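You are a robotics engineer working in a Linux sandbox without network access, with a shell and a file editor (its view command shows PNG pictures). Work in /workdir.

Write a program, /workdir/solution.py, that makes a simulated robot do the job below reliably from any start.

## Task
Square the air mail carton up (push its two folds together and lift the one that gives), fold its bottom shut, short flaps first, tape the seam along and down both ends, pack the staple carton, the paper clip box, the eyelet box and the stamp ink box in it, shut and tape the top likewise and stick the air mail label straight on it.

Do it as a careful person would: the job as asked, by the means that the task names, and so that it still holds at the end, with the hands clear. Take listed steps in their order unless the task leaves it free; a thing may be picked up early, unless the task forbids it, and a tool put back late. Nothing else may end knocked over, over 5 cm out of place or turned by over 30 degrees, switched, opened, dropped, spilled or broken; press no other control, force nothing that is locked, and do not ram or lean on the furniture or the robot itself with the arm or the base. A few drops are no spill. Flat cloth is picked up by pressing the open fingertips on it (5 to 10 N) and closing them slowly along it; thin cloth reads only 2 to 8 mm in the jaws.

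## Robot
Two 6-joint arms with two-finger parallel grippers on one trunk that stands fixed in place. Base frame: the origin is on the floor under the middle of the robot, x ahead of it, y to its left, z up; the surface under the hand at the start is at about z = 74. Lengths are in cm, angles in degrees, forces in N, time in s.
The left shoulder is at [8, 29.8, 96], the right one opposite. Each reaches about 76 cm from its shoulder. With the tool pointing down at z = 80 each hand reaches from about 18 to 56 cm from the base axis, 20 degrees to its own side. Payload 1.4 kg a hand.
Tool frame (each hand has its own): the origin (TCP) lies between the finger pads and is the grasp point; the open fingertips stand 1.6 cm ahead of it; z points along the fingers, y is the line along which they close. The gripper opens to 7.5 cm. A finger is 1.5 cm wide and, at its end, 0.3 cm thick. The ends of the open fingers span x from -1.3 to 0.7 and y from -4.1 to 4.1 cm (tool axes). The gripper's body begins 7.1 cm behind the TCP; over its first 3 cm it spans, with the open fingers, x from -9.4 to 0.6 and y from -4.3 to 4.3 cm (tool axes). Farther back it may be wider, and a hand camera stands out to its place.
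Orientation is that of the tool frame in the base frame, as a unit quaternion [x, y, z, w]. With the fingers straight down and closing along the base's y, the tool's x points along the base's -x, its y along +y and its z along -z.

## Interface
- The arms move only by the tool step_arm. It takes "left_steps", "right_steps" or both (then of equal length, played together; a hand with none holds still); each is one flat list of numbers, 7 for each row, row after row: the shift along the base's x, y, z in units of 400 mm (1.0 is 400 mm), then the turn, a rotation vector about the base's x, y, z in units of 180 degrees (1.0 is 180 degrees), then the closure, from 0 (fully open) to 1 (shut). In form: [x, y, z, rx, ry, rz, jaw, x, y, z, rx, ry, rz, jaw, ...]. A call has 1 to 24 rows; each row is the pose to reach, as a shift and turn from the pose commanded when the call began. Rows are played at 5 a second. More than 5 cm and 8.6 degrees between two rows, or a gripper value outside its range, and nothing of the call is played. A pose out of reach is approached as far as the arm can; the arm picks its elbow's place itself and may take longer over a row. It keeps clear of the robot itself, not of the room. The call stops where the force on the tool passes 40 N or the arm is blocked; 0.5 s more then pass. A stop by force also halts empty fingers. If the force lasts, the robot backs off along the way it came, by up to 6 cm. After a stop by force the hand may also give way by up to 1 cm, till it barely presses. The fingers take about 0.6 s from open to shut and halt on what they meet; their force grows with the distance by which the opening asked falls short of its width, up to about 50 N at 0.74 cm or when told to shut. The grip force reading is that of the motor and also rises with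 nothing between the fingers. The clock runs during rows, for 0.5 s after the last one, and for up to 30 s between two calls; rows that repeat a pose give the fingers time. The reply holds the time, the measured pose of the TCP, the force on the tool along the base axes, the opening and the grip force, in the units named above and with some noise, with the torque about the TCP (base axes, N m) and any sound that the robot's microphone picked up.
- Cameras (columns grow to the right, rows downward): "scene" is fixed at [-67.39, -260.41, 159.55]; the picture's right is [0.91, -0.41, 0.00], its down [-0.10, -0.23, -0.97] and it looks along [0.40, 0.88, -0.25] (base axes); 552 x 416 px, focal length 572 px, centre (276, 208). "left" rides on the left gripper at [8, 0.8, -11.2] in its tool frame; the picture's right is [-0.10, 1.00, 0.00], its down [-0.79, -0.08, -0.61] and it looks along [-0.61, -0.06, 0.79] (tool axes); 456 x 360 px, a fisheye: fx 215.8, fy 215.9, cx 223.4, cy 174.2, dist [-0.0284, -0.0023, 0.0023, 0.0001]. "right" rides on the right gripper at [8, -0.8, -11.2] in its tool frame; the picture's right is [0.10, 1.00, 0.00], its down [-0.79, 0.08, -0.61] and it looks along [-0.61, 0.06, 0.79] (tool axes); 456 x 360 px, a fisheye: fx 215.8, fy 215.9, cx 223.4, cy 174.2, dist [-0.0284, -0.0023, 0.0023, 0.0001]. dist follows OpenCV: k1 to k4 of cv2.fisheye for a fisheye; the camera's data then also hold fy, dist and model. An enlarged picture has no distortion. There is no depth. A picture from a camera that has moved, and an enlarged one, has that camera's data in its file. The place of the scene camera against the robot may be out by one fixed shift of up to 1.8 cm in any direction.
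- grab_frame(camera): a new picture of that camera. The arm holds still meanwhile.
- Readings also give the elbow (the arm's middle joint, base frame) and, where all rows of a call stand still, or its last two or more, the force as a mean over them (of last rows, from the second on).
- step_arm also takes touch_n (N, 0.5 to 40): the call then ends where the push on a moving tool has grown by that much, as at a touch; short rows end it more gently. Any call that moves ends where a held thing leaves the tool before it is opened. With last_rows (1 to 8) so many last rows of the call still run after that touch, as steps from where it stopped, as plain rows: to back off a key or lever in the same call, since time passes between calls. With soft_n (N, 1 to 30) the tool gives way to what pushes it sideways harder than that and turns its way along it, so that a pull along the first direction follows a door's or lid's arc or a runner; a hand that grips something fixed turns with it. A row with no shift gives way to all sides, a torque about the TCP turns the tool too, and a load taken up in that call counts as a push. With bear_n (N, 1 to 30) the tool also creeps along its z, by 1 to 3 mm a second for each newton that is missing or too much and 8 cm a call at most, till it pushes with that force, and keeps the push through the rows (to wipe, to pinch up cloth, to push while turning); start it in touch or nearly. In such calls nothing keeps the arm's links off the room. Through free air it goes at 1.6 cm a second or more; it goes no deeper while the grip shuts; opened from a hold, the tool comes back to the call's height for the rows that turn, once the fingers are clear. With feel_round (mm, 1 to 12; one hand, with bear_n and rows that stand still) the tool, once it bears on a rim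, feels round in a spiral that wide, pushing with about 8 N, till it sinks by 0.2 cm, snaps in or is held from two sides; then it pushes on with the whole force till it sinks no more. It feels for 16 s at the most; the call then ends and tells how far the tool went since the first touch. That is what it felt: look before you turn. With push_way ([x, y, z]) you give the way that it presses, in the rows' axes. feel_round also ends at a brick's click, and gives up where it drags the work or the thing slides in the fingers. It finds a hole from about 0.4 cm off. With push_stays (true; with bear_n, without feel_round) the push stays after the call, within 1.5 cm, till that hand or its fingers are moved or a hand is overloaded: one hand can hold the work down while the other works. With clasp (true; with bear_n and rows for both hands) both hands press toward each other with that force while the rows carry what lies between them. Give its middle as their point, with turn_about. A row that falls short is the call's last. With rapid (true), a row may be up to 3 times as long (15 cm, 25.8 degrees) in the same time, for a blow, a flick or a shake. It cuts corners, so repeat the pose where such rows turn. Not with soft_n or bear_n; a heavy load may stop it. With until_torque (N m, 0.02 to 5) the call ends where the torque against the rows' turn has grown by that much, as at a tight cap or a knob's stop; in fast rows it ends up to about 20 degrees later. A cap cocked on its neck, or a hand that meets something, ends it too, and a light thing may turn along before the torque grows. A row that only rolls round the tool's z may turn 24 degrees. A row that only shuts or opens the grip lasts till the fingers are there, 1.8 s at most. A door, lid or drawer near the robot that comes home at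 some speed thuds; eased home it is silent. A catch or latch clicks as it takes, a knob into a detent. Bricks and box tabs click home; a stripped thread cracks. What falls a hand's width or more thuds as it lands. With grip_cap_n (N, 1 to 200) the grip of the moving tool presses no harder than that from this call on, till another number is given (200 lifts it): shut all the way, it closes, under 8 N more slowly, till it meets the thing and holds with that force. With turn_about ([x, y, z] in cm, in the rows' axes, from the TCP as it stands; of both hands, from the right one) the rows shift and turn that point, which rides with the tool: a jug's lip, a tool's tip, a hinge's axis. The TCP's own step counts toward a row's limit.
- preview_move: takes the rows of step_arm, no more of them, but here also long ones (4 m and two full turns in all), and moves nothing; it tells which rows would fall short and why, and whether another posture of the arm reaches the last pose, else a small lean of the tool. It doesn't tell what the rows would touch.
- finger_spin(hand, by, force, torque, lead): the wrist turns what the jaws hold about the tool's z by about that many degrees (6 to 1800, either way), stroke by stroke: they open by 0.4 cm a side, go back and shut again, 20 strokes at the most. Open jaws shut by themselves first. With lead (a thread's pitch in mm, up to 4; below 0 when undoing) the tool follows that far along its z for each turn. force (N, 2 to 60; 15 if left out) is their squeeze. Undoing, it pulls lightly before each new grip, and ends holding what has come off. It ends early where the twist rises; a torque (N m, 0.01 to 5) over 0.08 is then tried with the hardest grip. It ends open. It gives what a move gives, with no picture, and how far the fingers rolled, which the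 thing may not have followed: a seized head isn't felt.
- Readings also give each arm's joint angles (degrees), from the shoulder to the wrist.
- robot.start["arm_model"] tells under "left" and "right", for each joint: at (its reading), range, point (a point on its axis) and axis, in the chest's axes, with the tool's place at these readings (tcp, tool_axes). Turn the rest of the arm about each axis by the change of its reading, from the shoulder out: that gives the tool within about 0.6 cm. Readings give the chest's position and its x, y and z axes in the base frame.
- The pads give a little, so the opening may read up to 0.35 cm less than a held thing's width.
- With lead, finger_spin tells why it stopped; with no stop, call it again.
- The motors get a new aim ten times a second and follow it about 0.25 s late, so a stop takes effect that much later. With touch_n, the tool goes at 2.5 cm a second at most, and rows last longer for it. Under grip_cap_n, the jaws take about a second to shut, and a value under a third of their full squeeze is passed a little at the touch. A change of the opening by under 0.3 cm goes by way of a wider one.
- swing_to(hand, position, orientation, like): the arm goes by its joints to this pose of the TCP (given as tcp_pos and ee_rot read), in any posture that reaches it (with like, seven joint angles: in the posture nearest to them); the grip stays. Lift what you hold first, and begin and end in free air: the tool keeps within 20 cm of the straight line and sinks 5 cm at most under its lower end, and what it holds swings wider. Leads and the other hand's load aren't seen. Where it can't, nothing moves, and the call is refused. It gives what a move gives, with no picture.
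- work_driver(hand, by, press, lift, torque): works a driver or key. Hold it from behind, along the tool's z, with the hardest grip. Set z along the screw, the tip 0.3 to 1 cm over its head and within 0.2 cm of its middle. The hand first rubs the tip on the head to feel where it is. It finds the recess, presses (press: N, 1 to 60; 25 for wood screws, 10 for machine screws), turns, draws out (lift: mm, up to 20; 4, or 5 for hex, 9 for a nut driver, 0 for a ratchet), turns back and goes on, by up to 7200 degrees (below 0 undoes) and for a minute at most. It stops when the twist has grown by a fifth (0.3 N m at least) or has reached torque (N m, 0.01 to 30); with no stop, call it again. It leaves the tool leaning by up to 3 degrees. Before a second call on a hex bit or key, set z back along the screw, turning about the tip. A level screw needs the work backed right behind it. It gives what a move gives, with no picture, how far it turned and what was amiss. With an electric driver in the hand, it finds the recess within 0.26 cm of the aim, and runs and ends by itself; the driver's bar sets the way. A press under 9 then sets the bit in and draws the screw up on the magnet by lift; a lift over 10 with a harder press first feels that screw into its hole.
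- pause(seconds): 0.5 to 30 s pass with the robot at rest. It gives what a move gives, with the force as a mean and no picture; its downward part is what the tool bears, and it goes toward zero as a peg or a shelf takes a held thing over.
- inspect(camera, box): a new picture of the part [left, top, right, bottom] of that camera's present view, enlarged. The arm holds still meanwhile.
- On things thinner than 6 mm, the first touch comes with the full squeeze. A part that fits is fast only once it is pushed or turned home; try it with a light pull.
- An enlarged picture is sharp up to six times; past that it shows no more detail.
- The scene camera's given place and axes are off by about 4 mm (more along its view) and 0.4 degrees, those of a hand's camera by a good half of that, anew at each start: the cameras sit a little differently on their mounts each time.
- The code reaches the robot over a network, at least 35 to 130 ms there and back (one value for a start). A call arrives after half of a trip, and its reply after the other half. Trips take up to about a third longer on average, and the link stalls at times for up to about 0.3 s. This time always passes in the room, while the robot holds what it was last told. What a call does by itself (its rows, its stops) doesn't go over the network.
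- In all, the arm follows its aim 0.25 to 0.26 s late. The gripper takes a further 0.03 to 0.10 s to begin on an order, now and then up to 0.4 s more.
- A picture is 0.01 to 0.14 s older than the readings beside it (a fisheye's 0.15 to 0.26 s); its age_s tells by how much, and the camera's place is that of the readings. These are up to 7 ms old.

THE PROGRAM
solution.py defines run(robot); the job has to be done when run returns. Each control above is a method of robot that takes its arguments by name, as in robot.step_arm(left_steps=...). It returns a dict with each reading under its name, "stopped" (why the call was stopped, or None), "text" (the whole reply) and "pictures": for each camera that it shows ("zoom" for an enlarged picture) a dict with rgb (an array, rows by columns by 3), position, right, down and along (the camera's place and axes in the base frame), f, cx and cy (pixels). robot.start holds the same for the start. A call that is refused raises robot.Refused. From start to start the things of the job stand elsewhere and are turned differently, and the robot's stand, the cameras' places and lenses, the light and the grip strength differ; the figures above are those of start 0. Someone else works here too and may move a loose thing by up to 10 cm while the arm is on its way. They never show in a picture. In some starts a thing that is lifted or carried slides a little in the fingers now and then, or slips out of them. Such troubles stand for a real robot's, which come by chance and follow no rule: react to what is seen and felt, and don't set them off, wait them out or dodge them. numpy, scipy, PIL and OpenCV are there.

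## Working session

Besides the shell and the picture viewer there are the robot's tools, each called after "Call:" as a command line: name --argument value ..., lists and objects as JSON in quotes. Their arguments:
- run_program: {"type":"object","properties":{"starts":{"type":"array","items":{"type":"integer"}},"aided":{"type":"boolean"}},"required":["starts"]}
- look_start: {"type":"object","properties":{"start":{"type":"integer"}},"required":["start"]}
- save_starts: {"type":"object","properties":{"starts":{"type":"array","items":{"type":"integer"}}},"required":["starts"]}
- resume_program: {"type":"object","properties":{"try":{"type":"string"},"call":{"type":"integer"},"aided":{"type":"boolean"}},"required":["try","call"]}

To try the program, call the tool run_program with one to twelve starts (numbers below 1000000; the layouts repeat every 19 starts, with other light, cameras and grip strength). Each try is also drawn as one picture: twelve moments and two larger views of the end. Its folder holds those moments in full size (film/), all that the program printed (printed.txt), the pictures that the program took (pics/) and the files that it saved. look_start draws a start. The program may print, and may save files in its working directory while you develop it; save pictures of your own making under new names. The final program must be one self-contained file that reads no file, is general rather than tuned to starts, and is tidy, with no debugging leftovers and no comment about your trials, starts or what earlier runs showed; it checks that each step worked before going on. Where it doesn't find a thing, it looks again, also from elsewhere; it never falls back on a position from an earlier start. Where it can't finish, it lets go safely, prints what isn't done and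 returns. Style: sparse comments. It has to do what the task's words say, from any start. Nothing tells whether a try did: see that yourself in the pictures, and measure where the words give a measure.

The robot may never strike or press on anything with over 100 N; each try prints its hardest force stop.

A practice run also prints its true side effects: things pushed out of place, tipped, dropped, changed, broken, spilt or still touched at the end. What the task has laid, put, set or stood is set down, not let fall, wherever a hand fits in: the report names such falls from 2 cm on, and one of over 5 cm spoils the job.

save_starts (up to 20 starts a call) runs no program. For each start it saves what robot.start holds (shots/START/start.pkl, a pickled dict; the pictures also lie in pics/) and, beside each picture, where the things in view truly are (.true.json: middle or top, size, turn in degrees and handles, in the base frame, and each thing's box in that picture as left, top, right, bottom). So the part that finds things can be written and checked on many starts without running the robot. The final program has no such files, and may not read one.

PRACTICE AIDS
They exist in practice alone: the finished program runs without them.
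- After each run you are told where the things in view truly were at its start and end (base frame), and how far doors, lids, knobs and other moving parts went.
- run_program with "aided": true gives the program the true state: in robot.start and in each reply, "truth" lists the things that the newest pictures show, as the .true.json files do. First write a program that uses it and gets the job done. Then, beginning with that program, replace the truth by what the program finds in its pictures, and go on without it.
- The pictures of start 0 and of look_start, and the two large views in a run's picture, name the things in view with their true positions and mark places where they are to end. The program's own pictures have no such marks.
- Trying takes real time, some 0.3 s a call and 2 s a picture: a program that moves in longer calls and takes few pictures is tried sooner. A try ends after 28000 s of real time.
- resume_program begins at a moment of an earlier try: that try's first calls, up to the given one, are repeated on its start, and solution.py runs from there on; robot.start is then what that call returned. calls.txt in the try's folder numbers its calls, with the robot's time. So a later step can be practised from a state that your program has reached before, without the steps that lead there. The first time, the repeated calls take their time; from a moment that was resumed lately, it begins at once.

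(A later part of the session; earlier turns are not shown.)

Call:
run_program --starts '[200,201,202,203,204,205,206,207,208,209,210,211]'

```text
start 200: the program ran to its end; ended at 895 s after 478 calls; force stops 0; side effects: none; picture: runs/064_start200/film.png
truly, at the start (base frame, cm): staple carton middle [39.1, 47.4, 75.5], turned 79.0 degrees; air mail carton inside top [44.2, 8.7, 81.3], turned -88.0 degrees; paper clip box middle [68.4, 43.1, 75.2], turned 77.0 degrees; eyelet box middle [53.2, 24.2, 75.4], turned 16.0 degrees; stamp ink box middle [54.7, 52.5, 75.7], turned -79.0 degrees; air mail label middle [63.5, -40.0, 81.5], turned -90.0 degrees; air mail carton back bottom flap middle [40.6, -5.4, 75.1], turned to 0.0 degrees (shut 90.0, open 0.0); air mail carton right bottom flap middle [41.1, -8.9, 74.4], turned to -0.0 degrees (shut 90.0, open 0.0); air mail carton front bottom flap middle [40.1, 8.6, 74.2], turned to 0.0 degrees (shut 90.0, open 0.0); air mail carton left bottom flap middle [40.3, 12.1, 74.8], turned to 0.0 degrees (shut 90.0, open 0.0); air mail carton back wall middle [49.2, -5.1, 75.1], turned to 178.0 degrees (shut 90.0, open 0.0); air mail carton right wall middle [49.3, -8.6, 74.4], turned to 2.0 degrees (shut 90.0, open 0.0); air mail carton left wall middle [48.6, 12.4, 74.8], turned to 2.0 degrees (shut 90.0, open 0.0); air mail carton back top flap middle [57.8, -4.8, 75.1], turned to 0.0 degrees (shut 90.0, open 0.0); blue tape gun middle [49.9, -26.6, 76.9], turned 10.0 degrees; air mail carton left top flap middle [56.8, 12.7, 74.8], turned to 0.0 degrees (shut 90.0, open 0.0)
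truly, at the end (base frame, cm): air mail label middle [46.7, 0.6, 84.5], turned -12.0 degrees; blue tape gun middle [49.9, -26.5, 76.9], turned 10.0 degrees; air mail carton left top flap middle [45.9, 8.7, 83.8], turned to 91.2 degrees (shut 90.0, open 0.0); air mail carton left wall middle [46.6, 12.2, 79.2], turned to 87.3 degrees (shut 90.0, open 0.0); air mail carton right wall middle [41.8, -8.6, 79.2], turned to 87.3 degrees (shut 90.0, open 0.0); air mail carton right top flap middle [42.4, -5.1, 83.9], turned to 91.0 degrees (shut 90.0, open 0.0); air mail carton back top flap middle [40.6, 2.3, 84.3], turned to 90.0 degrees (shut 90.0, open 0.0); air mail carton back wall middle [37.1, 3.1, 79.2], turned to 92.7 degrees (shut 90.0, open 0.0); air mail carton front top flap middle [47.8, 1.3, 84.3], turned to 90.3 degrees (shut 90.0, open 0.0); label feeder middle [66.1, -40.0, 77.7], turned -90.0 degrees
truly, parts that move: air mail carton back bottom flap turns from 90 (shut) to 0 (open) degrees: 0 at the start, 0 to 90.4 on the way, 90 at the end; air mail carton right bottom flap turns from 90 (shut) to 0 (open) degrees: -0 at the start, -0 to 151.5 on the way, 89.7 at the end; air mail carton front bottom flap turns from 90 (shut) to 0 (open) degrees: 0 at the start, 0 to 90.4 on the way, 90 at the end; air mail carton left bottom flap turns from 90 (shut) to 0 (open) degrees: 0 at the start, 0 to 151.4 on the way, 89.7 at the end; air mail carton back wall turns from 90 (shut) to 0 (open) degrees: 178 at the start, 45 to 178 on the way, 92.7 at the end; air mail carton right wall turns from 90 (shut) to 0 (open) degrees: 2 at the start, 2 to 135 on the way, 87.3 at the end; air mail carton left wall turns from 90 (shut) to 0 (open) degrees: 2 at the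 start, 2 to 135 on the way, 87.3 at the end; air mail carton back top flap turns from 90 (shut) to 0 (open) degrees: 0 at the start, -10 to 90.4 on the way, 90 at the end
The carton is packed, taped and labelled.

start 201: the program ran to its end; ended at 887 s after 469 calls; force stops 0; side effects: none; picture: runs/064_start201/film.png
truly, at the start (base frame, cm): air mail carton middle [30.0, 2.0, 74.2], turned -90.0 degrees; staple carton middle [47.4, 2.3, 75.5], turned -126.0 degrees; air mail carton inside top [25.5, 2.0, 81.3], turned -90.0 degrees; paper clip box middle [47.0, 25.0, 75.2], turned -135.0 degrees; eyelet box middle [40.4, 40.7, 75.4], turned -15.0 degrees; stamp ink box middle [51.2, 14.0, 75.7], turned 94.0 degrees; air mail label middle [43.5, -50.0, 81.5], turned -90.0 degrees; air mail carton left top flap middle [38.2, 5.5, 74.8], turned to 0.0 degrees (shut 90.0, open 0.0); air mail carton left wall middle [30.0, 5.5, 74.8], turned to 2.0 degrees (shut 90.0, open 0.0); air mail carton back wall middle [30.0, -12.0, 75.1], turned to 178.0 degrees (shut 90.0, open 0.0); air mail carton back bottom flap middle [21.4, -12.0, 75.1], turned to 0.0 degrees (shut 90.0, open 0.0); air mail carton front top flap middle [38.6, 2.0, 74.2], turned to 0.0 degrees (shut 90.0, open 0.0); air mail carton left bottom flap middle [21.8, 5.5, 74.8], turned to 0.0 degrees (shut 90.0, open 0.0); air mail carton front bottom flap middle [21.4, 2.0, 74.2], turned to 0.0 degrees (shut 90.0, open 0.0); air mail carton back top flap middle [38.6, -12.0, 75.1], turned to 0.0 degrees (shut 90.0, open 0.0); blue tape gun middle [29.9, -36.6, 76.9], turned 10.0 degrees
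truly, at the end (base frame, cm): air mail label middle [45.4, 1.1, 84.5], turned -11.0 degrees; blue tape gun middle [29.9, -36.6, 76.9], turned 10.0 degrees; label feeder middle [46.1, -50.0, 77.7], turned -90.0 degrees; air mail carton left top flap middle [44.7, 8.8, 83.8], turned to 92.5 degrees (shut 90.0, open 0.0); air mail carton left wall middle [45.3, 12.3, 79.2], turned to 87.3 degrees (shut 90.0, open 0.0); air mail carton right wall middle [40.6, -8.6, 79.2], turned to 87.3 degrees (shut 90.0, open 0.0); air mail carton right top flap middle [41.3, -5.0, 83.8], turned to 91.7 degrees (shut 90.0, open 0.0); air mail carton back top flap middle [39.4, 2.3, 84.3], turned to 89.9 degrees (shut 90.0, open 0.0); air mail carton back wall middle [35.9, 3.1, 79.2], turned to 92.7 degrees (shut 90.0, open 0.0); air mail carton front top flap middle [46.6, 1.4, 84.3], turned to 90.4 degrees (shut 90.0, open 0.0)
truly, parts that move: air mail carton left top flap turns from 90 (shut) to 0 (open) degrees: 0 at the start, 0 to 153.5 on the way, 92.5 at the end; air mail carton left wall turns from 90 (shut) to 0 (open) degrees: 2 at the start, 2 to 135 on the way, 87.3 at the end; air mail carton back wall turns from 90 (shut) to 0 (open) degrees: 178 at the start, 45 to 178 on the way, 92.7 at the end; air mail carton back bottom flap turns from 90 (shut) to 0 (open) degrees: 0 at the start, 0 to 90.4 on the way, 90 at the end; air mail carton front top flap turns from 90 (shut) to 0 (open) degrees: 0 at the start, -8.4 to 90.4 on the way, 90.4 at the end; air mail carton left bottom flap turns from 90 (shut) to 0 (open) degrees: 0 at the start, 0 to 152.6 on the way, 89.7 at the end; air mail carton front bottom flap turns from 90 (shut) to 0 (open) degrees: 0 at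 the start, 0 to 90.4 on the way, 90 at the end; air mail carton back top flap turns from 90 (shut) to 0 (open) degrees: 0 at the start, -11 to 90.4 on the way, 89.9 at the end
The carton is packed, taped and labelled.

start 202: the program ran to its end; ended at 861 s after 468 calls; force stops 0; side effects: none; picture: runs/064_start202/film.png
truly, at the start (base frame, cm): air mail carton middle [40.0, 12.0, 74.2], turned -90.0 degrees; staple carton middle [25.3, 45.2, 75.5], turned 171.0 degrees; air mail carton inside top [35.5, 12.0, 81.3], turned -90.0 degrees; paper clip box middle [31.0, 32.6, 75.2], turned -9.0 degrees; eyelet box middle [39.8, 26.4, 75.4], turned 95.0 degrees; stamp ink box middle [58.0, 14.7, 75.7], turned -166.0 degrees; air mail label middle [53.5, -40.0, 81.5], turned -90.0 degrees; air mail carton back bottom flap middle [31.4, -2.0, 75.1], turned to 0.0 degrees (shut 90.0, open 0.0); air mail carton back wall middle [40.0, -2.0, 75.1], turned to 178.0 degrees (shut 90.0, open 0.0); air mail carton front bottom flap middle [31.4, 12.0, 74.2], turned to 0.0 degrees (shut 90.0, open 0.0); air mail carton left bottom flap middle [31.8, 15.5, 74.8], turned to 0.0 degrees (shut 90.0, open 0.0); air mail carton back top flap middle [48.6, -2.0, 75.1], turned to 0.0 degrees (shut 90.0, open 0.0); air mail carton left wall middle [40.0, 15.5, 74.8], turned to 2.0 degrees (shut 90.0, open 0.0); blue tape gun middle [39.9, -26.6, 76.9], turned 10.0 degrees; air mail carton front top flap middle [48.6, 12.0, 74.2], turned to 0.0 degrees (shut 90.0, open 0.0); air mail carton left top flap middle [48.2, 15.5, 74.8], turned to 0.0 degrees (shut 90.0, open 0.0)
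truly, at the end (base frame, cm): air mail label middle [45.6, 1.9, 84.5], turned -14.0 degrees; blue tape gun middle [39.9, -26.6, 76.9], turned 10.0 degrees; air mail carton left top flap middle [44.8, 8.7, 83.8], turned to 92.2 degrees (shut 90.0, open 0.0); air mail carton left wall middle [45.4, 12.2, 79.2], turned to 87.3 degrees (shut 90.0, open 0.0); label feeder middle [56.1, -40.0, 77.7], turned -90.0 degrees; air mail carton right wall middle [40.8, -8.6, 79.2], turned to 87.3 degrees (shut 90.0, open 0.0); air mail carton right top flap middle [41.4, -5.1, 83.8], turned to 91.2 degrees (shut 90.0, open 0.0); air mail carton back top flap middle [39.5, 2.3, 84.3], turned to 89.9 degrees (shut 90.0, open 0.0); air mail carton back wall middle [36.0, 3.0, 79.2], turned to 92.7 degrees (shut 90.0, open 0.0); air mail carton front top flap middle [46.7, 1.3, 84.3], turned to 90.3 degrees (shut 90.0, open 0.0)
truly, parts that move: air mail carton back bottom flap turns from 90 (shut) to 0 (open) degrees: 0 at the start, 0 to 90.4 on the way, 90 at the end; air mail carton back wall turns from 90 (shut) to 0 (open) degrees: 178 at the start, 45 to 178 on the way, 92.7 at the end; air mail carton front bottom flap turns from 90 (shut) to 0 (open) degrees: 0 at the start, 0 to 90.4 on the way, 90 at the end; air mail carton left bottom flap turns from 90 (shut) to 0 (open) degrees: 0 at the start, 0 to 151.2 on the way, 89.7 at the end; air mail carton back top flap turns from 90 (shut) to 0 (open) degrees: 0 at the start, -11.1 to 90.4 on the way, 89.9 at the end; air mail carton left wall turns from 90 (shut) to 0 (open) degrees: 2 at the start, 2 to 135 on the way, 87.3 at the end; air mail carton front top flap turns from 90 (shut) to 0 (open) degrees: 0 at the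 start, -8.4 to 90.4 on the way, 90.3 at the end; air mail carton left top flap turns from 90 (shut) to 0 (open) degrees: 0 at the start, 0 to 153.2 on the way, 92.2 at the end
The carton is packed, taped and labelled.

start 203: the program ran to its end; ended at 974 s after 543 calls; force stops 0; side effects: none; picture: runs/064_start203/film.png
truly, at the start (base frame, cm): staple carton middle [24.4, 31.7, 75.5], turned 136.0 degrees; air mail carton inside top [34.6, 13.9, 81.3], turned -129.0 degrees; paper clip box middle [43.9, 41.5, 75.2], turned 27.0 degrees; eyelet box middle [41.8, 29.4, 75.4], turned -91.0 degrees; stamp ink box middle [54.7, 22.1, 75.7], turned 177.0 degrees; air mail label middle [56.9, -44.9, 81.5], turned -74.0 degrees; air mail carton back wall middle [29.2, 0.2, 75.1], turned to 178.0 degrees (shut 90.0, open 0.0); air mail carton right wall middle [26.9, -2.5, 74.4], turned to 2.0 degrees (shut 90.0, open 0.0); air mail carton back bottom flap middle [22.5, 5.7, 75.1], turned to 0.0 degrees (shut 90.0, open 0.0); air mail carton back top flap middle [35.8, -5.3, 75.1], turned to 0.0 degrees (shut 90.0, open 0.0); air mail carton right top flap middle [33.3, -7.7, 74.4], turned to -0.0 degrees (shut 90.0, open 0.0); air mail carton left bottom flap middle [33.9, 19.0, 74.8], turned to 0.0 degrees (shut 90.0, open 0.0); air mail carton front bottom flap middle [31.4, 16.5, 74.2], turned to 0.0 degrees (shut 90.0, open 0.0); air mail carton front top flap middle [44.7, 5.5, 74.2], turned to 0.0 degrees (shut 90.0, open 0.0); air mail carton left wall middle [40.3, 13.7, 74.8], turned to 2.0 degrees (shut 90.0, open 0.0); air mail carton left top flap middle [46.6, 8.5, 74.8], turned to 0.0 degrees (shut 90.0, open 0.0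)
truly, at the end (base frame, cm): air mail carton middle [50.2, 0.4, 79.2], turned -103.0 degrees; air mail label middle [45.3, 0.7, 84.5], turned -12.0 degrees; blue tape gun middle [35.0, -40.2, 76.9], turned -1.0 degrees; air mail carton left top flap middle [44.8, 8.6, 83.8], turned to 92.5 degrees (shut 90.0, open 0.0); air mail carton left wall middle [45.4, 12.1, 79.2], turned to 87.3 degrees (shut 90.0, open 0.0); air mail carton right wall middle [40.7, -8.7, 79.2], turned to 87.3 degrees (shut 90.0, open 0.0); air mail carton right top flap middle [41.4, -5.2, 83.9], turned to 90.6 degrees (shut 90.0, open 0.0); label feeder middle [59.4, -44.2, 77.7], turned -74.0 degrees; air mail carton back top flap middle [39.5, 2.2, 84.3], turned to 89.9 degrees (shut 90.0, open 0.0); air mail carton back wall middle [36.0, 3.0, 79.2], turned to 92.7 degrees (shut 90.0, open 0.0); air mail carton front top flap middle [46.7, 1.2, 84.3], turned to 90.3 degrees (shut 90.0, open 0.0)
truly, parts that move: air mail carton back wall turns from 90 (shut) to 0 (open) degrees: 178 at the start, 45 to 178 on the way, 92.7 at the end; air mail carton right wall turns from 90 (shut) to 0 (open) degrees: 2 at the start, 2 to 135 on the way, 87.3 at the end; air mail carton back bottom flap turns from 90 (shut) to 0 (open) degrees: 0 at the start, 0 to 90.4 on the way, 90 at the end; air mail carton back top flap turns from 90 (shut) to 0 (open) degrees: 0 at the start, -11.4 to 90.4 on the way, 89.9 at the end; air mail carton right top flap turns from 90 (shut) to 0 (open) degrees: -0 at the start, -2.9 to 150.2 on the way, 90.6 at the end; air mail carton left bottom flap turns from 90 (shut) to 0 (open) degrees: 0 at the start, 0 to 154.5 on the way, 89.7 at the end; air mail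 carton front bottom flap turns from 90 (shut) to 0 (open) degrees: 0 at the start, 0 to 90.4 on the way, 90.1 at the end; air mail carton front top flap turns from 90 (shut) to 0 (open) degrees: 0 at the start, -9.5 to 90.4 on the way, 90.3 at the end
The carton is packed, taped and labelled.

start 204: the program ran to its end; ended at 842 s after 447 calls; force stops 0; side effects: none; picture: runs/064_start204/film.png
truly, at the start (base frame, cm): air mail carton middle [40.5, 12.9, 74.2], turned 9.0 degrees; staple carton middle [40.3, 33.8, 75.5], turned 138.0 degrees; air mail carton inside top [41.2, 8.5, 81.3], turned 9.0 degrees; paper clip box middle [47.9, 49.9, 75.2], turned -19.0 degrees; eyelet box middle [57.3, 40.4, 75.4], turned 151.0 degrees; stamp ink box middle [68.6, 34.4, 75.7], turned -130.0 degrees; air mail label middle [69.7, -32.7, 81.5], turned -111.0 degrees; air mail carton left top flap middle [35.7, 20.5, 74.8], turned to 0.0 degrees (shut 90.0, open 0.0); air mail carton front top flap middle [39.1, 21.5, 74.2], turned to 0.0 degrees (shut 90.0, open 0.0); air mail carton left wall middle [37.0, 12.4, 74.8], turned to 2.0 degrees (shut 90.0, open 0.0); air mail carton left bottom flap middle [38.3, 4.2, 74.8], turned to 0.0 degrees (shut 90.0, open 0.0); air mail carton front bottom flap middle [41.8, 4.4, 74.2], turned to 0.0 degrees (shut 90.0, open 0.0); air mail carton back top flap middle [52.9, 23.6, 75.1], turned to 0.0 degrees (shut 90.0, open 0.0); air mail carton back wall middle [54.3, 15.1, 75.1], turned to 178.0 degrees (shut 90.0, open 0.0); air mail carton back bottom flap middle [55.6, 6.6, 75.1], turned to 0.0 degrees (shut 90.0, open 0.0); blue tape gun middle [47.0, -25.4, 76.9], turned 3.0 degrees
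truly, at the end (base frame, cm): air mail carton middle [49.4, 1.6, 79.2], turned -93.0 degrees; air mail label middle [44.9, 1.2, 84.5], turned -4.0 degrees; blue tape gun middle [47.1, -25.5, 76.9], turned 3.0 degrees; air mail carton left wall middle [42.7, 12.3, 79.2], turned to 87.2 degrees (shut 90.0, open 0.0); air mail carton left top flap middle [42.7, 8.7, 83.8], turned to 92.2 degrees (shut 90.0, open 0.0); air mail carton right wall middle [41.7, -9.1, 79.2], turned to 87.2 degrees (shut 90.0, open 0.0); air mail carton right top flap middle [41.7, -5.5, 83.9], turned to 90.5 degrees (shut 90.0, open 0.0); air mail carton back top flap middle [38.6, 1.5, 84.3], turned to 89.9 degrees (shut 90.0, open 0.0); air mail carton back wall middle [35.0, 1.6, 79.2], turned to 92.8 degrees (shut 90.0, open 0.0); air mail carton front top flap middle [45.8, 1.7, 84.3], turned to 90.3 degrees (shut 90.0, open 0.0)
truly, parts that move: air mail carton left top flap turns from 90 (shut) to 0 (open) degrees: 0 at the start, -0.5 to 152.9 on the way, 92.2 at the end; air mail carton front top flap turns from 90 (shut) to 0 (open) degrees: 0 at the start, -9.2 to 90.4 on the way, 90.3 at the end; air mail carton left wall turns from 90 (shut) to 0 (open) degrees: 2 at the start, 2 to 135 on the way, 87.2 at the end; air mail carton left bottom flap turns from 90 (shut) to 0 (open) degrees: 0 at the start, 0 to 154 on the way, 89.7 at the end; air mail carton front bottom flap turns from 90 (shut) to 0 (open) degrees: 0 at the start, 0 to 90.4 on the way, 90 at the end; air mail carton back top flap turns from 90 (shut) to 0 (open) degrees: 0 at the start, -11 to 90.4 on the way, 89.9 at the end; air mail carton back wall turns from 90 (shut) to 0 (open) degrees: 178 at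 the start, 45 to 178 on the way, 92.8 at the end; air mail carton back bottom flap turns from 90 (shut) to 0 (open) degrees: 0 at the start, 0 to 90.4 on the way, 90 at the end
The carton is packed, taped and labelled.

start 205: the program ran to its end; ended at 959 s after 524 calls; force stops 0; side effects: none; picture: runs/064_start205/film.png
truly, at the start (base frame, cm): air mail carton middle [36.2, 4.0, 74.2], turned -61.0 degrees; staple carton middle [55.2, 34.6, 75.5], turned 37.0 degrees; air mail carton inside top [32.3, 1.8, 81.3], turned -61.0 degrees; paper clip box middle [24.0, 30.7, 75.2], turned 117.0 degrees; eyelet box middle [34.9, 25.6, 75.4], turned -20.0 degrees; stamp ink box middle [41.9, 40.2, 75.7], turned 157.0 degrees; air mail label middle [41.8, -48.8, 81.5], turned -113.0 degrees; air mail carton front bottom flap middle [28.7, -0.2, 74.2], turned to 0.0 degrees (shut 90.0, open 0.0); air mail carton left bottom flap middle [27.3, 3.1, 74.8], turned to 0.0 degrees (shut 90.0, open 0.0); air mail carton back bottom flap middle [35.5, -12.4, 75.1], turned to 0.0 degrees (shut 90.0, open 0.0); air mail carton left wall middle [34.5, 7.1, 74.8], turned to 2.0 degrees (shut 90.0, open 0.0); air mail carton right bottom flap middle [37.5, -15.3, 74.4], turned to -0.0 degrees (shut 90.0, open 0.0); air mail carton back wall middle [43.0, -8.2, 75.1], turned to 178.0 degrees (shut 90.0, open 0.0); air mail carton right wall middle [44.8, -11.3, 74.4], turned to 2.0 degrees (shut 90.0, open 0.0); air mail carton left top flap middle [41.7, 11.1, 74.8], turned to 0.0 degrees (shut 90.0, open 0.0); air mail carton front top flap middle [43.7, 8.2, 74.2], turned to 0.0 degrees (shut 90.0, open 0.0)
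truly, at the end (base frame, cm): air mail carton middle [50.0, -1.0, 79.2], turned -113.0 degrees; air mail label middle [46.0, 0.8, 84.5], turned -23.0 degrees; blue tape gun middle [45.9, -29.3, 76.9], turned 0.0 degrees; label feeder middle [44.2, -49.8, 77.7], turned -114.0 degrees; air mail carton right wall middle [39.1, -8.4, 79.2], turned to 87.3 degrees (shut 90.0, open 0.0); air mail carton left top flap middle [46.2, 8.0, 83.7], turned to 93.4 degrees (shut 90.0, open 0.0); air mail carton right top flap middle [40.3, -5.0, 83.9], turned to 90.3 degrees (shut 90.0, open 0.0); air mail carton left wall middle [47.4, 11.3, 79.2], turned to 87.3 degrees (shut 90.0, open 0.0); air mail carton back top flap middle [39.8, 2.6, 84.3], turned to 89.9 degrees (shut 90.0, open 0.0); air mail carton back wall middle [36.5, 4.0, 79.2], turned to 92.7 degrees (shut 90.0, open 0.0); air mail carton front top flap middle [46.7, 0.3, 84.3], turned to 90.4 degrees (shut 90.0, open 0.0)
truly, parts that move: air mail carton front bottom flap turns from 90 (shut) to 0 (open) degrees: 0 at the start, 0 to 90.4 on the way, 90 at the end; air mail carton left bottom flap turns from 90 (shut) to 0 (open) degrees: 0 at the start, 0 to 153.1 on the way, 89.7 at the end; air mail carton back bottom flap turns from 90 (shut) to 0 (open) degrees: 0 at the start, 0 to 90.4 on the way, 90 at the end; air mail carton left wall turns from 90 (shut) to 0 (open) degrees: 2 at the start, 2 to 135 on the way, 87.3 at the end; air mail carton right bottom flap turns from 90 (shut) to 0 (open) degrees: -0 at the start, -0 to 150.1 on the way, 89.7 at the end; air mail carton back wall turns from 90 (shut) to 0 (open) degrees: 178 at the start, 45 to 178 on the way, 92.7 at the end; air mail carton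 right wall turns from 90 (shut) to 0 (open) degrees: 2 at the start, 2 to 135 on the way, 87.3 at the end; air mail carton left top flap turns from 90 (shut) to 0 (open) degrees: 0 at the start, 0 to 155 on the way, 93.4 at the end
The carton is packed, taped and labelled.

start 206: the program ran to its end; ended at 897 s after 489 calls; force stops 0; side effects: none; picture: runs/064_start206/film.png
truly, at the start (base frame, cm): staple carton middle [62.9, 28.4, 75.5], turned 180.0 degrees; air mail carton inside top [34.5, 3.7, 81.3], turned -80.0 degrees; paper clip box middle [49.2, 22.0, 75.2], turned 11.0 degrees; eyelet box middle [55.6, 40.8, 75.4], turned -86.0 degrees; stamp ink box middle [67.7, 17.1, 75.7], turned 90.0 degrees; air mail label middle [68.0, -34.3, 81.5], turned -63.0 degrees; air mail carton back bottom flap middle [33.0, -10.8, 75.1], turned to 0.0 degrees (shut 90.0, open 0.0); air mail carton right bottom flap middle [34.0, -14.2, 74.4], turned to -0.0 degrees (shut 90.0, open 0.0); air mail carton front bottom flap middle [30.4, 2.9, 74.2], turned to 0.0 degrees (shut 90.0, open 0.0); air mail carton left bottom flap middle [30.2, 6.5, 74.8], turned to 0.0 degrees (shut 90.0, open 0.0); air mail carton back wall middle [41.5, -9.3, 75.1], turned to 178.0 degrees (shut 90.0, open 0.0); air mail carton right wall middle [42.1, -12.7, 74.4], turned to 2.0 degrees (shut 90.0, open 0.0); air mail carton left wall middle [38.3, 8.0, 74.8], turned to 2.0 degrees (shut 90.0, open 0.0); air mail carton left top flap middle [46.4, 9.5, 74.8], turned to 0.0 degrees (shut 90.0, open 0.0); air mail carton back top flap middle [50.0, -7.7, 75.1], turned to 0.0 degrees (shut 90.0, open 0.0); air mail carton front top flap middle [47.4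, 6.1, 74.2], turned to 0.0 degrees (shut 90.0, open 0.0)
truly, at the end (base frame, cm): air mail carton middle [50.1, 0.5, 79.2], turned -102.0 degrees; air mail label middle [45.2, 1.1, 84.5], turned -11.0 degrees; blue tape gun middle [43.9, -27.6, 76.9], turned 5.0 degrees; air mail carton left top flap middle [44.7, 8.7, 83.8], turned to 92.0 degrees (shut 90.0, open 0.0); air mail carton left wall middle [45.3, 12.2, 79.2], turned to 87.3 degrees (shut 90.0, open 0.0); air mail carton right wall middle [40.8, -8.7, 79.2], turned to 87.3 degrees (shut 90.0, open 0.0); air mail carton right top flap middle [41.4, -5.2, 83.8], turned to 91.7 degrees (shut 90.0, open 0.0); air mail carton back top flap middle [39.4, 2.2, 84.3], turned to 89.9 degrees (shut 90.0, open 0.0); air mail carton back wall middle [36.0, 2.9, 79.2], turned to 92.7 degrees (shut 90.0, open 0.0); air mail carton front top flap middle [46.6, 1.3, 84.3], turned to 90.3 degrees (shut 90.0, open 0.0); air mail carton back bottom flap middle [39.4, 2.2, 74.2], turned to 90.0 degrees (shut 90.0, open 0.0)
truly, parts that move: air mail carton back bottom flap turns from 90 (shut) to 0 (open) degrees: 0 at the start, 0 to 90.4 on the way, 90 at the end; air mail carton right bottom flap turns from 90 (shut) to 0 (open) degrees: -0 at the start, -0 to 153 on the way, 89.7 at the end; air mail carton front bottom flap turns from 90 (shut) to 0 (open) degrees: 0 at the start, 0 to 90.4 on the way, 90 at the end; air mail carton left bottom flap turns from 90 (shut) to 0 (open) degrees: 0 at the start, 0 to 151 on the way, 89.7 at the end; air mail carton back wall turns from 90 (shut) to 0 (open) degrees: 178 at the start, 45 to 178 on the way, 92.7 at the end; air mail carton right wall turns from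 90 (shut) to 0 (open) degrees: 2 at the start, 2 to 135 on the way, 87.3 at the end; air mail carton left wall turns from 90 (shut) to 0 (open) degrees: 2 at the start, 2 to 135 on the way, 87.3 at the end; air mail carton left top flap turns from 90 (shut) to 0 (open) degrees: 0 at the start, 0 to 152.9 on the way, 92 at the end
The carton is packed, taped and labelled.

start 207: the program ran to its end; ended at 894 s after 486 calls; force stops 0; side effects: none; picture: runs/064_start207/film.png
truly, at the start (base frame, cm): staple carton middle [30.2, 15.8, 75.5], turned 84.0 degrees; air mail carton inside top [48.5, -4.1, 81.3], turned 158.0 degrees; paper clip box middle [55.6, 34.3, 75.2], turned -170.0 degrees; eyelet box middle [42.1, 14.7, 75.4], turned -106.0 degrees; stamp ink box middle [38.2, 28.8, 75.7], turned -50.0 degrees; air mail label middle [52.9, -48.7, 81.5], turned -59.0 degrees; air mail carton back top flap middle [30.6, -10.9, 75.1], turned to 0.0 degrees (shut 90.0, open 0.0); air mail carton right top flap middle [27.5, -9.2, 74.4], turned to -0.0 degrees (shut 90.0, open 0.0); air mail carton back wall middle [33.9, -3.0, 75.1], turned to 178.0 degrees (shut 90.0, open 0.0); air mail carton front top flap middle [43.5, -16.3, 74.2], turned to 0.0 degrees (shut 90.0, open 0.0); air mail carton left top flap middle [46.9, -17.2, 74.8], turned to 0.0 degrees (shut 90.0, open 0.0); blue tape gun middle [38.9, -30.4, 76.9], turned 4.0 degrees; air mail carton back bottom flap middle [37.1, 5.0, 75.1], turned to 0.0 degrees (shut 90.0, open 0.0); air mail carton left wall middle [50.1, -9.6, 74.8], turned to 2.0 degrees (shut 90.0, open 0.0); air mail carton front bottom flap middle [50.1, -0.3, 74.2], turned to 0.0 degrees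 (shut 90.0, open 0.0); air mail carton left bottom flap middle [53.2, -2.0, 74.8], turned to 0.0 degrees (shut 90.0, open 0.0)
truly, at the end (base frame, cm): air mail carton middle [50.0, 0.8, 79.2], turned -102.0 degrees; air mail label middle [45.4, 0.6, 84.5], turned -11.0 degrees; blue tape gun middle [39.0, -30.4, 76.9], turned 4.0 degrees; air mail carton left top flap middle [44.6, 9.0, 83.7], turned to 92.7 degrees (shut 90.0, open 0.0); air mail carton left wall middle [45.2, 12.5, 79.2], turned to 87.3 degrees (shut 90.0, open 0.0); air mail carton right wall middle [40.6, -8.4, 79.2], turned to 87.3 degrees (shut 90.0, open 0.0); label feeder middle [55.1, -47.4, 77.7], turned -59.0 degrees; air mail carton right top flap middle [41.2, -4.9, 83.8], turned to 91.6 degrees (shut 90.0, open 0.0); air mail carton back top flap middle [39.3, 2.5, 84.3], turned to 90.0 degrees (shut 90.0, open 0.0); air mail carton back wall middle [35.8, 3.3, 79.2], turned to 92.7 degrees (shut 90.0, open 0.0); air mail carton front top flap middle [46.5, 1.6, 84.3], turned to 90.3 degrees (shut 90.0, open 0.0); air mail carton back bottom flap middle [39.3, 2.5, 74.2], turned to 90.0 degrees (shut 90.0, open 0.0)
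truly, parts that move: air mail carton back top flap turns from 90 (shut) to 0 (open) degrees: 0 at the start, -11.7 to 90.4 on the way, 90 at the end; air mail carton right top flap turns from 90 (shut) to 0 (open) degrees: -0 at the start, -1.9 to 151.9 on the way, 91.6 at the end; air mail carton back wall turns from 90 (shut) to 0 (open) degrees: 178 at the start, 45 to 178 on the way, 92.7 at the end; air mail carton front top flap turns from 90 (shut) to 0 (open) degrees: 0 at the start, -9.5 to 90.4 on the way, 90.3 at the end; air mail carton left top flap turns from 90 (shut) to 0 (open) degrees: 0 at the start, 0 to 153.8 on the way, 92.7 at the end; air mail carton back bottom flap turns from 90 (shut) to 0 (open) degrees: 0 at the start, 0 to 90.4 on the way, 90 at the end; air mail carton left wall turns from 90 (shut) to 0 (open) degrees: 2 at the start, 2 to 135 on the way, 87.3 at the end; air mail carton front bottom flap turns from 90 (shut) to 0 (open) degrees: 0 at the start, 0 to 90.4 on the way, 90 at the end
The carton is packed, taped and labelled.

start 208: the program ran to its end; ended at 915 s after 489 calls; force stops 0; side effects: none; picture: runs/064_start208/film.png
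truly, at the start (base frame, cm): air mail carton middle [35.6, 4.3, 74.2], turned -68.0 degrees; staple carton middle [43.1, 22.0, 75.5], turned 89.0 degrees; air mail carton inside top [31.5, 2.6, 81.3], turned -68.0 degrees; paper clip box middle [59.3, 27.5, 75.2], turned 130.0 degrees; eyelet box middle [54.3, 8.4, 75.4], turned 60.0 degrees; stamp ink box middle [58.7, 41.1, 75.7], turned -176.0 degrees; air mail label middle [49.0, -52.1, 81.5], turned -125.0 degrees; air mail carton back bottom flap middle [32.8, -11.9, 75.1], turned to 0.0 degrees (shut 90.0, open 0.0); air mail carton right bottom flap middle [34.5, -15.0, 74.4], turned to -0.0 degrees (shut 90.0, open 0.0); air mail carton back wall middle [40.8, -8.7, 75.1], turned to 178.0 degrees (shut 90.0, open 0.0); air mail carton right wall middle [42.2, -12.0, 74.4], turned to 2.0 degrees (shut 90.0, open 0.0); air mail carton front bottom flap middle [27.6, 1.1, 74.2], turned to 0.0 degrees (shut 90.0, open 0.0); air mail carton left bottom flap middle [26.7, 4.5, 74.8], turned to 0.0 degrees (shut 90.0, open 0.0); air mail carton back top flap middle [48.8, -5.5, 75.1], turned to 0.0 degrees (shut 90.0, open 0.0); air mail carton left wall middle [34.3, 7.5, 74.8], turned to 2.0 degrees (shut 90.0, open 0.0); air mail carton right top flap middle [49.8, -8.9, 74.4], turned to -0.0 degrees (shut 90.0, open 0.0)
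truly, at the end (base frame, cm): air mail carton middle [50.0, -0.8, 79.2], turned -112.0 degrees; air mail label middle [45.6, 0.9, 84.5], turned -22.0 degrees; blue tape gun middle [48.7, -38.1, 76.9], turned -5.0 degrees; air mail carton left top flap middle [46.1, 8.2, 83.8], turned to 91.6 degrees (shut 90.0, open 0.0); air mail carton right wall middle [39.1, -8.2, 79.2], turned to 87.3 degrees (shut 90.0, open 0.0); label feeder middle [51.1, -53.6, 77.7], turned -125.0 degrees; air mail carton left wall middle [47.3, 11.5, 79.2], turned to 87.3 degrees (shut 90.0, open 0.0); air mail carton right top flap middle [40.4, -4.9, 83.9], turned to 91.0 degrees (shut 90.0, open 0.0); air mail carton back top flap middle [39.8, 2.7, 84.3], turned to 89.9 degrees (shut 90.0, open 0.0); air mail carton back wall middle [36.4, 4.1, 79.2], turned to 92.7 degrees (shut 90.0, open 0.0); air mail carton front top flap middle [46.7, 0.6, 84.3], turned to 90.3 degrees (shut 90.0, open 0.0)
truly, parts that move: air mail carton back bottom flap turns from 90 (shut) to 0 (open) degrees: 0 at the start, 0 to 90.4 on the way, 90 at the end; air mail carton right bottom flap turns from 90 (shut) to 0 (open) degrees: -0 at the start, -0 to 153.4 on the way, 89.7 at the end; air mail carton back wall turns from 90 (shut) to 0 (open) degrees: 178 at the start, 45 to 178 on the way, 92.7 at the end; air mail carton right wall turns from 90 (shut) to 0 (open) degrees: 2 at the start, 2 to 135 on the way, 87.3 at the end; air mail carton front bottom flap turns from 90 (shut) to 0 (open) degrees: 0 at the start, 0 to 90.4 on the way, 90 at the end; air mail carton left bottom flap turns from 90 (shut) to 0 (open) degrees: 0 at the start, 0 to 153.6 on the way, 89.7 at the end; air mail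 carton back top flap turns from 90 (shut) to 0 (open) degrees: 0 at the start, -11.8 to 90.4 on the way, 89.9 at the end; air mail carton left wall turns from 90 (shut) to 0 (open) degrees: 2 at the start, 2 to 135 on the way, 87.3 at the end
The carton is packed, taped and labelled.

start 209: the program ran to its end; ended at 966 s after 562 calls; force stops 0; side effects: none; picture: runs/064_start209/film.png
truly, at the start (base frame, cm): air mail carton middle [40.4, 1.4, 74.2], turned -58.0 degrees; staple carton middle [49.0, 23.6, 75.5], turned -156.0 degrees; air mail carton inside top [36.6, -1.0, 81.3], turned -58.0 degrees; paper clip box middle [36.1, 44.4, 75.2], turned -136.0 degrees; eyelet box middle [49.4, 41.7, 75.4], turned 97.0 degrees; stamp ink box middle [58.1, 33.5, 75.7], turned -85.0 degrees; air mail label middle [56.2, -54.6, 81.5], turned -69.0 degrees; air mail carton front bottom flap middle [33.1, -3.2, 74.2], turned to 0.0 degrees (shut 90.0, open 0.0); air mail carton left bottom flap middle [31.6, 0.0, 74.8], turned to 0.0 degrees (shut 90.0, open 0.0); air mail carton back bottom flap middle [40.5, -15.0, 75.1], turned to 0.0 degrees (shut 90.0, open 0.0); air mail carton left wall middle [38.6, 4.4, 74.8], turned to 2.0 degrees (shut 90.0, open 0.0); air mail carton right bottom flap middle [42.7, -17.8, 74.4], turned to -0.0 degrees (shut 90.0, open 0.0); air mail carton back wall middle [47.8, -10.5, 75.1], turned to 178.0 degrees (shut 90.0, open 0.0); air mail carton right wall middle [49.7, -13.5, 74.4], turned to 2.0 degrees (shut 90.0, open 0.0); air mail carton left top flap middle [45.6, 8.7, 74.8], turned to 0.0 degrees (shut 90.0, open 0.0); air mail carton front top flap middle [47.8, 5.9, 74.2], turned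 to 0.0 degrees (shut 90.0, open 0.0)
truly, at the end (base frame, cm): air mail carton middle [50.3, 0.3, 79.2], turned -103.0 degrees; air mail label middle [45.3, 0.5, 84.5], turned -11.0 degrees; blue tape gun middle [50.5, -36.0, 76.9], turned 1.0 degrees; air mail carton left top flap middle [44.9, 8.5, 83.8], turned to 92.0 degrees (shut 90.0, open 0.0); air mail carton left wall middle [45.6, 12.0, 79.2], turned to 87.3 degrees (shut 90.0, open 0.0); air mail carton right wall middle [40.9, -8.9, 79.2], turned to 87.3 degrees (shut 90.0, open 0.0); air mail carton right top flap middle [41.5, -5.4, 83.9], turned to 90.7 degrees (shut 90.0, open 0.0); air mail carton back top flap middle [39.6, 2.0, 84.3], turned to 89.9 degrees (shut 90.0, open 0.0); air mail carton back wall middle [36.2, 2.8, 79.2], turned to 92.7 degrees (shut 90.0, open 0.0); label feeder middle [58.6, -53.7, 77.7], turned -69.0 degrees; air mail carton front top flap middle [46.8, 1.1, 84.3], turned to 90.3 degrees (shut 90.0, open 0.0); air mail carton back bottom flap middle [39.6, 2.0, 74.2], turned to 90.0 degrees (shut 90.0, open 0.0)
truly, parts that move: air mail carton front bottom flap turns from 90 (shut) to 0 (open) degrees: 0 at the start, 0 to 90.4 on the way, 90 at the end; air mail carton left bottom flap turns from 90 (shut) to 0 (open) degrees: 0 at the start, 0 to 152.8 on the way, 89.7 at the end; air mail carton back bottom flap turns from 90 (shut) to 0 (open) degrees: 0 at the start, 0 to 90.4 on the way, 90 at the end; air mail carton left wall turns from 90 (shut) to 0 (open) degrees: 2 at the start, 2 to 135 on the way, 87.3 at the end; air mail carton right bottom flap turns from 90 (shut) to 0 (open) degrees: -0 at the start, -0 to 151.5 on the way, 89.7 at the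 end; air mail carton back wall turns from 90 (shut) to 0 (open) degrees: 178 at the start, 45 to 178 on the way, 92.7 at the end; air mail carton right wall turns from 90 (shut) to 0 (open) degrees: 2 at the start, 2 to 135 on the way, 87.3 at the end; air mail carton left top flap turns from 90 (shut) to 0 (open) degrees: 0 at the start, -1.5 to 152.7 on the way, 92 at the end
The carton is packed, taped and labelled.

start 210: the program ran to its end; ended at 985 s after 553 calls; force stops 0; side effects: none; picture: runs/064_start210/film.png
truly, at the start (base frame, cm): staple carton middle [22.6, 43.0, 75.5], turned -120.0 degrees; air mail carton inside top [20.6, 15.3, 81.3], turned -92.0 degrees; paper clip box middle [33.1, 40.1, 75.2], turned 62.0 degrees; eyelet box middle [50.4, 22.4, 75.4], turned -125.0 degrees; stamp ink box middle [46.8, 35.6, 75.7], turned -136.0 degrees; air mail label middle [43.5, -40.0, 81.5], turned -90.0 degrees; air mail carton back wall middle [24.7, 1.2, 75.1], turned to 178.0 degrees (shut 90.0, open 0.0); air mail carton back top flap middle [33.3, 0.9, 75.1], turned to 0.0 degrees (shut 90.0, open 0.0); air mail carton right wall middle [24.6, -2.3, 74.4], turned to 2.0 degrees (shut 90.0, open 0.0); air mail carton right top flap middle [32.8, -2.6, 74.4], turned to -0.0 degrees (shut 90.0, open 0.0); air mail carton back bottom flap middle [16.0, 1.4, 75.1], turned to 0.0 degrees (shut 90.0, open 0.0); air mail carton front top flap middle [33.7, 14.9, 74.2], turned to 0.0 degrees (shut 90.0, open 0.0); air mail carton left wall middle [25.2, 18.7, 74.8], turned to 2.0 degrees (shut 90.0, open 0.0); air mail carton left top flap middle [33.4, 18.4, 74.8], turned to 0.0 degrees (shut 90.0, open 0.0);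 air mail carton front bottom flap middle [16.5, 15.4, 74.2], turned to 0.0 degrees (shut 90.0, open 0.0); air mail carton left bottom flap middle [17.0, 18.9, 74.8], turned to 0.0 degrees (shut 90.0, open 0.0)
truly, at the end (base frame, cm): air mail carton middle [50.1, 0.5, 79.2], turned -102.0 degrees; air mail label middle [45.5, 1.5, 84.5], turned -13.0 degrees; blue tape gun middle [32.2, -26.6, 76.9], turned 10.0 degrees; label feeder middle [46.1, -40.0, 77.7], turned -90.0 degrees; air mail carton left top flap middle [44.7, 8.6, 83.7], turned to 92.8 degrees (shut 90.0, open 0.0); air mail carton left wall middle [45.3, 12.1, 79.2], turned to 87.3 degrees (shut 90.0, open 0.0); air mail carton right wall middle [40.7, -8.7, 79.2], turned to 87.3 degrees (shut 90.0, open 0.0); air mail carton right top flap middle [41.3, -5.2, 83.8], turned to 91.4 degrees (shut 90.0, open 0.0); air mail carton back top flap middle [39.4, 2.2, 84.3], turned to 89.9 degrees (shut 90.0, open 0.0); air mail carton back wall middle [35.9, 3.0, 79.2], turned to 92.7 degrees (shut 90.0, open 0.0); air mail carton front top flap middle [46.6, 1.2, 84.3], turned to 90.4 degrees (shut 90.0, open 0.0)
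truly, parts that move: air mail carton back wall turns from 90 (shut) to 0 (open) degrees: 178 at the start, 45 to 178 on the way, 92.7 at the end; air mail carton back top flap turns from 90 (shut) to 0 (open) degrees: 0 at the start, -10.9 to 90.4 on the way, 89.9 at the end; air mail carton right wall turns from 90 (shut) to 0 (open) degrees: 2 at the start, 2 to 135 on the way, 87.3 at the end; air mail carton right top flap turns from 90 (shut) to 0 (open) degrees: -0 at the start, -2.6 to 151.7 on the way, 91.4 at the end; air mail carton back bottom flap turns from 90 (shut) to 0 (open) degrees: 0 at the start, 0 to 90.4 on the way, 90 at the end; air mail carton front top flap turns from 90 (shut) to 0 (open) degrees: 0 at the start, -9.9 to 90.4 on the way, 90.4 at the end; air mail carton left wall turns from 90 (shut) to 0 (open) degrees: 2 at the start, 2 to 135 on the way, 87.3 at the end; air mail carton left top flap turns from 90 (shut) to 0 (open) degrees: 0 at the start, -0.7 to 154 on the way, 92.8 at the end
The carton is packed, taped and labelled.

start 211: the program ran to its end; ended at 934 s after 508 calls; force stops 0; side effects: none; picture: runs/064_start211/film.png
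truly, at the start (base frame, cm): air mail carton middle [46.5, 9.7, 74.2], turned -44.0 degrees; staple carton middle [38.7, 27.3, 75.5], turned 158.0 degrees; air mail carton inside top [43.3, 6.5, 81.3], turned -44.0 degrees; paper clip box middle [44.6, 41.4, 75.2], turned 88.0 degrees; eyelet box middle [53.0, 29.4, 75.4], turned -172.0 degrees; stamp ink box middle [67.6, 33.5, 75.7], turned 0.0 degrees; air mail label middle [49.5, -43.1, 81.5], turned -82.0 degrees; air mail carton front bottom flap middle [40.4, 3.5, 74.2], turned to 0.0 degrees (shut 90.0, open 0.0); air mail carton left bottom flap middle [38.2, 6.2, 74.8], turned to 0.0 degrees (shut 90.0, open 0.0); air mail carton back bottom flap middle [50.4, -6.3, 75.1], turned to 0.0 degrees (shut 90.0, open 0.0); air mail carton left wall middle [43.9, 12.1, 74.8], turned to 2.0 degrees (shut 90.0, open 0.0); air mail carton left top flap middle [49.7, 18.0, 74.8], turned to 0.0 degrees (shut 90.0, open 0.0); air mail carton right bottom flap middle [53.2, -8.5, 74.4], turned to -0.0 degrees (shut 90.0, open 0.0); air mail carton front top flap middle [52.5, 15.8, 74.2], turned to 0.0 degrees (shut 90.0, open 0.0); air mail carton back wall middle [56.4, -0.1, 75.1], turned to 178.0 degrees (shut 90.0, open 0.0); blue tape gun middle [53.4, -24.6, 76.9], turned 11.0 degrees
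truly, at the end (base frame, cm): air mail carton middle [50.2, 0.4, 79.2], turned -102.0 degrees; air mail label middle [45.6, 0.9, 84.5], turned -13.0 degrees; label feeder middle [52.0, -42.8, 77.7], turned -82.0 degrees; air mail carton left top flap middle [44.8, 8.6, 83.8], turned to 91.3 degrees (shut 90.0, open 0.0); air mail carton left wall middle [45.4, 12.1, 79.2], turned to 87.2 degrees (shut 90.0, open 0.0); air mail carton right wall middle [40.8, -8.8, 79.2], turned to 87.2 degrees (shut 90.0, open 0.0); air mail carton right top flap middle [41.5, -5.3, 83.8], turned to 92.4 degrees (shut 90.0, open 0.0); blue tape gun middle [53.7, -24.6, 76.9], turned 11.0 degrees; air mail carton back top flap middle [39.5, 2.1, 84.3], turned to 89.9 degrees (shut 90.0, open 0.0); air mail carton back wall middle [36.0, 2.8, 79.2], turned to 92.8 degrees (shut 90.0, open 0.0); air mail carton front top flap middle [46.7, 1.2, 84.3], turned to 90.3 degrees (shut 90.0, open 0.0); air mail carton back bottom flap middle [39.5, 2.1, 74.2], turned to 90.0 degrees (shut 90.0, open 0.0)
truly, parts that move: air mail carton front bottom flap turns from 90 (shut) to 0 (open) degrees: 0 at the start, 0 to 90.3 on the way, 90 at the end; air mail carton left bottom flap turns from 90 (shut) to 0 (open) degrees: 0 at the start, 0 to 149.4 on the way, 89.7 at the end; air mail carton back bottom flap turns from 90 (shut) to 0 (open) degrees: 0 at the start, 0 to 90.4 on the way, 90 at the end; air mail carton left wall turns from 90 (shut) to 0 (open) degrees: 2 at the start, 2 to 135 on the way, 87.2 at the end; air mail carton left top flap turns from 90 (shut) to 0 (open) degrees: 0 at the start, 0 to 151.8 on the way, 91.3 at the end; air mail carton right bottom flap turns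 from 90 (shut) to 0 (open) degrees: -0 at the start, -0 to 154.6 on the way, 89.7 at the end; air mail carton front top flap turns from 90 (shut) to 0 (open) degrees: 0 at the start, -10.8 to 90.4 on the way, 90.3 at the end; air mail carton back wall turns from 90 (shut) to 0 (open) degrees: 178 at the start, 45 to 178 on the way, 92.8 at the end
The carton is packed, taped and labelled.
```

```bash
cd /workdir
python3 - <<'E'
import cv2,glob,numpy as np
ims=[]
for s in range(200,212):
    e=cv2.imread(sorted(glob.glob('runs/064_start%d/film/*.png'%s))[-1])
    c=e[130:330,170:470]
    l=cv2.imread(sorted(glob.glob('runs/064_start%d/pics/*_left.png'%s))[-1])[30:180,140:290]
    c=np.hstack([c[:,35:265],cv2.resize(l,(200,200),interpolation=cv2.INTER_CUBIC)]).copy()
    cv2.putText(c,str(s),(2,14),0,.5,(0,255,255),1); ims.append(c)
cv2.imwrite('pics/m.png',np.vstack([np.hstack(ims[i:i+3]) for i in range(0,12,3)]))
E
cat src/j_pack.py; ls runs/064_start209/pics | grep png | tr '\n' ' '
```

```text
# ---------------------------------------------------------------- packing

def floor_of(carton):
    return rim_of(carton).shifted(-9.8 * Z)


def in_carton(bench, name, views):
    """Whether the box's colour shows over a good part of its size inside the carton."""
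    colour, (length, width, height) = BOXES[name]
    points = floor_of(bench.things["carton"]) @ lattice(np.arange(-10, 10.1, 0.5), np.arange(-6.5, 6.6, 0.5), (height,))
    return max(0.25 * np.sum(view.shows(points) * view.read(view.masks[colour], view.pixels(points)[None])[0])
               for view in views) > 0.2 * length * width


def over_carton(bench):
    return tip(floor_of(bench.things["carton"]) @ (2, 0, 22), rot(Y, -20) @ down(-90, -4))


def sits_well(bench, name, grip):
    """Whether the held box is seen to lie in the fingers as it was gripped."""
    thing = bench.carried[name]
    held = Thing(lambda s: thing.at(Pose((s[0], 0, s[1]), rot(Y, s[2])) @ grip.inv()).boxes(), thing.colours, 0.5, (0, 0, 0))
    fit = Fit([held.at(bench.arms.pose("left"))], [(0,) * 6 + (0.6, 0.4, 6)], bench.views(["left"], hiding=()), FROM_AFAR[2:])
    return fit.sure and np.all(np.abs(fit.thing.shape) < (0.8, 0.9, 10))


def put_in(bench, name, grip, wary):
    """Lowers the held box into its slot, lets it go and says whether it is then seen in the carton."""
    arms, (x, y, tilt, *_) = bench.arms, SLOTS[name]
    width, same_grip = bench.carried[name].shape[1], box_grips(bench.carried[name], *SLOTS[name][3:])[0]

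    def at(up, lean=0.0, aside=0.0):
        share = np.interp(up, (1, 5, 12), (1, 0.8, 0.4))
        place = vec(x, share * y, up + abs(np.sin(np.radians(tilt))) * width / 2) + aside * np.sign((x, y, 0))
        pose = floor_of(bench.things["carton"]) @ Pose(place, rot(X, share * tilt) @ rot(Z, 180)) @ same_grip
        return pose.turned(Y, -np.interp(up, (8, 19.5), (0, lean)))

    def shaft():
        lean = max((0, 8, 16, 24, 32), key=lambda lean: min(margin("left", at(19.5, lean)), margin("left", at(14, lean)), 20))
        return [at(up, lean) for up in (19.5, 15, 12, 8, 5)]

    steady = bench.hover("carton", lambda: {"left": shaft()[0]}, None, LOOSE)
    if holds(bench, "left", width):
        if not steady or wary and not sits_well(bench, name, grip):
            put_aside(bench, name, grip)
            return False
        arms.go("left", shaft(), speed=8)
        arms.go("left", [at(1), at(0)], speed=3.5, hold=1)
        if arms.pose("left").p[2] > at(1.4).p[2]:
            arms.go("left", [at(4.5), at(4.5, 0, 1), at(1, 0, 1), at(0, 0, 0.5)], speed=3.5, hold=1)
    let_go(bench, "left", width + 0.7)
    thing = bench.carried.pop(name)
    if arms.tip("left")[2] < TABLE + 19:
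        arms.go("left", [at(1)] + shaft()[::-1], speed=9, hold=1)
    if in_carton(bench, name, bench.views(["left"])):
        return True
    bench.room.travel(left=over_carton(bench), opening=0, hold=1)
    if in_carton(bench, name, bench.views(["left"])):
        return True
    bench.things[name] = thing
    seek_boxes(bench, name)
    return False


def pack_box(bench, name):
    for attempt in range(7):
        herd(bench, slack=1.5)
        bench.room.travel(right=stance("right", *LOOKOUTS[0]))
        stage_box(bench, name, lambda thing: packing_grip(bench, name, thing)[1])
        if (grip := take_box(bench, name, packing_grip)) and put_in(bench, name, grip, attempt < 3):
            return
    raise Failed(f"the {name} could not be packed")


def pack_boxes(bench):
    for name in SLOTS:
        pack_box(bench, name)
000_left.png 000_right.png 000_scene.png 002_left.png 003_right.png 005_left.png 006_right.png 009_left.png 010_right.png 012_left.png 013_right.png 017_left.png 018_right.png 021_left.png 022_right.png 026_left.png 028_left.png 030_left.png 031_right.png 034_left.png 035_right.png 039_right.png 054_right.png 058_left.png 072_left.png 075_left.png 077_left.png 079_left.png 081_left.png 097_left.png 100_left.png 101_right.png 106_left.png 107_right.png 109_left.png 110_right.png 115_left.png 116_right.png 118_left.png 119_right.png 138_left.png 139_right.png 141_left.png 142_right.png 150_left.png 151_right.png 153_left.png 154_right.png 161_left.png 162_right.png 165_left.png 166_right.png 173_left.png 174_right.png 176_left.png 177_right.png 185_left.png 186_right.png 190_right.png 192_right.png 194_right.png 196_right.png 211_right.png 213_right.png 215_right.png 218_right.png 224_left.png 225_right.png 238_right.png 240_left.png 241_right.png 246_left.png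 272_right.png 274_right.png 277_left.png 278_right.png 280_left.png 281_right.png 289_left.png 290_right.png 292_left.png 293_right.png 295_left.png 296_right.png 303_left.png 304_right.png 306_left.png 307_right.png 314_left.png 315_right.png 318_left.png 326_left.png 328_left.png 330_left.png 331_right.png 332_left.png 339_left.png 343_left.png 352_left.png 353_right.png 354_left.png 360_left.png 364_left.png 366_left.png 368_left.png 370_left.png 380_left.png 381_right.png 382_left.png 388_left.png 390_left.png 394_left.png 401_left.png 402_right.png 403_left.png 409_left.png 411_left.png 412_right.png 419_left.png 420_right.png 427_left.png 428_right.png 430_left.png 431_right.png 438_left.png 439_right.png 441_left.png 442_right.png 448_left.png 449_right.png 452_left.png 454_left.png 456_left.png 458_left.png 459_right.png 466_left.png 467_right.png 469_left.png 470_right.png 473_right.png 475_right.png 477_right.png 479_right.png 490_right.png 492_left.png 493_right.png 498_left.png 522_right.png 524_right.png 526_right.png 528_right.png 532_left.png 533_right.png 535_left.png 536_right.png 543_left.png 544_right.png 546_left.png 547_right.png 549_left.png 550_right.png 558_left.png 559_right.png 562_right.png 573_right.png 575_right.png 577_right.png 583_left.png 584_right.png 599_left.png 600_right.png 602_right.png 615_right.png 
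```

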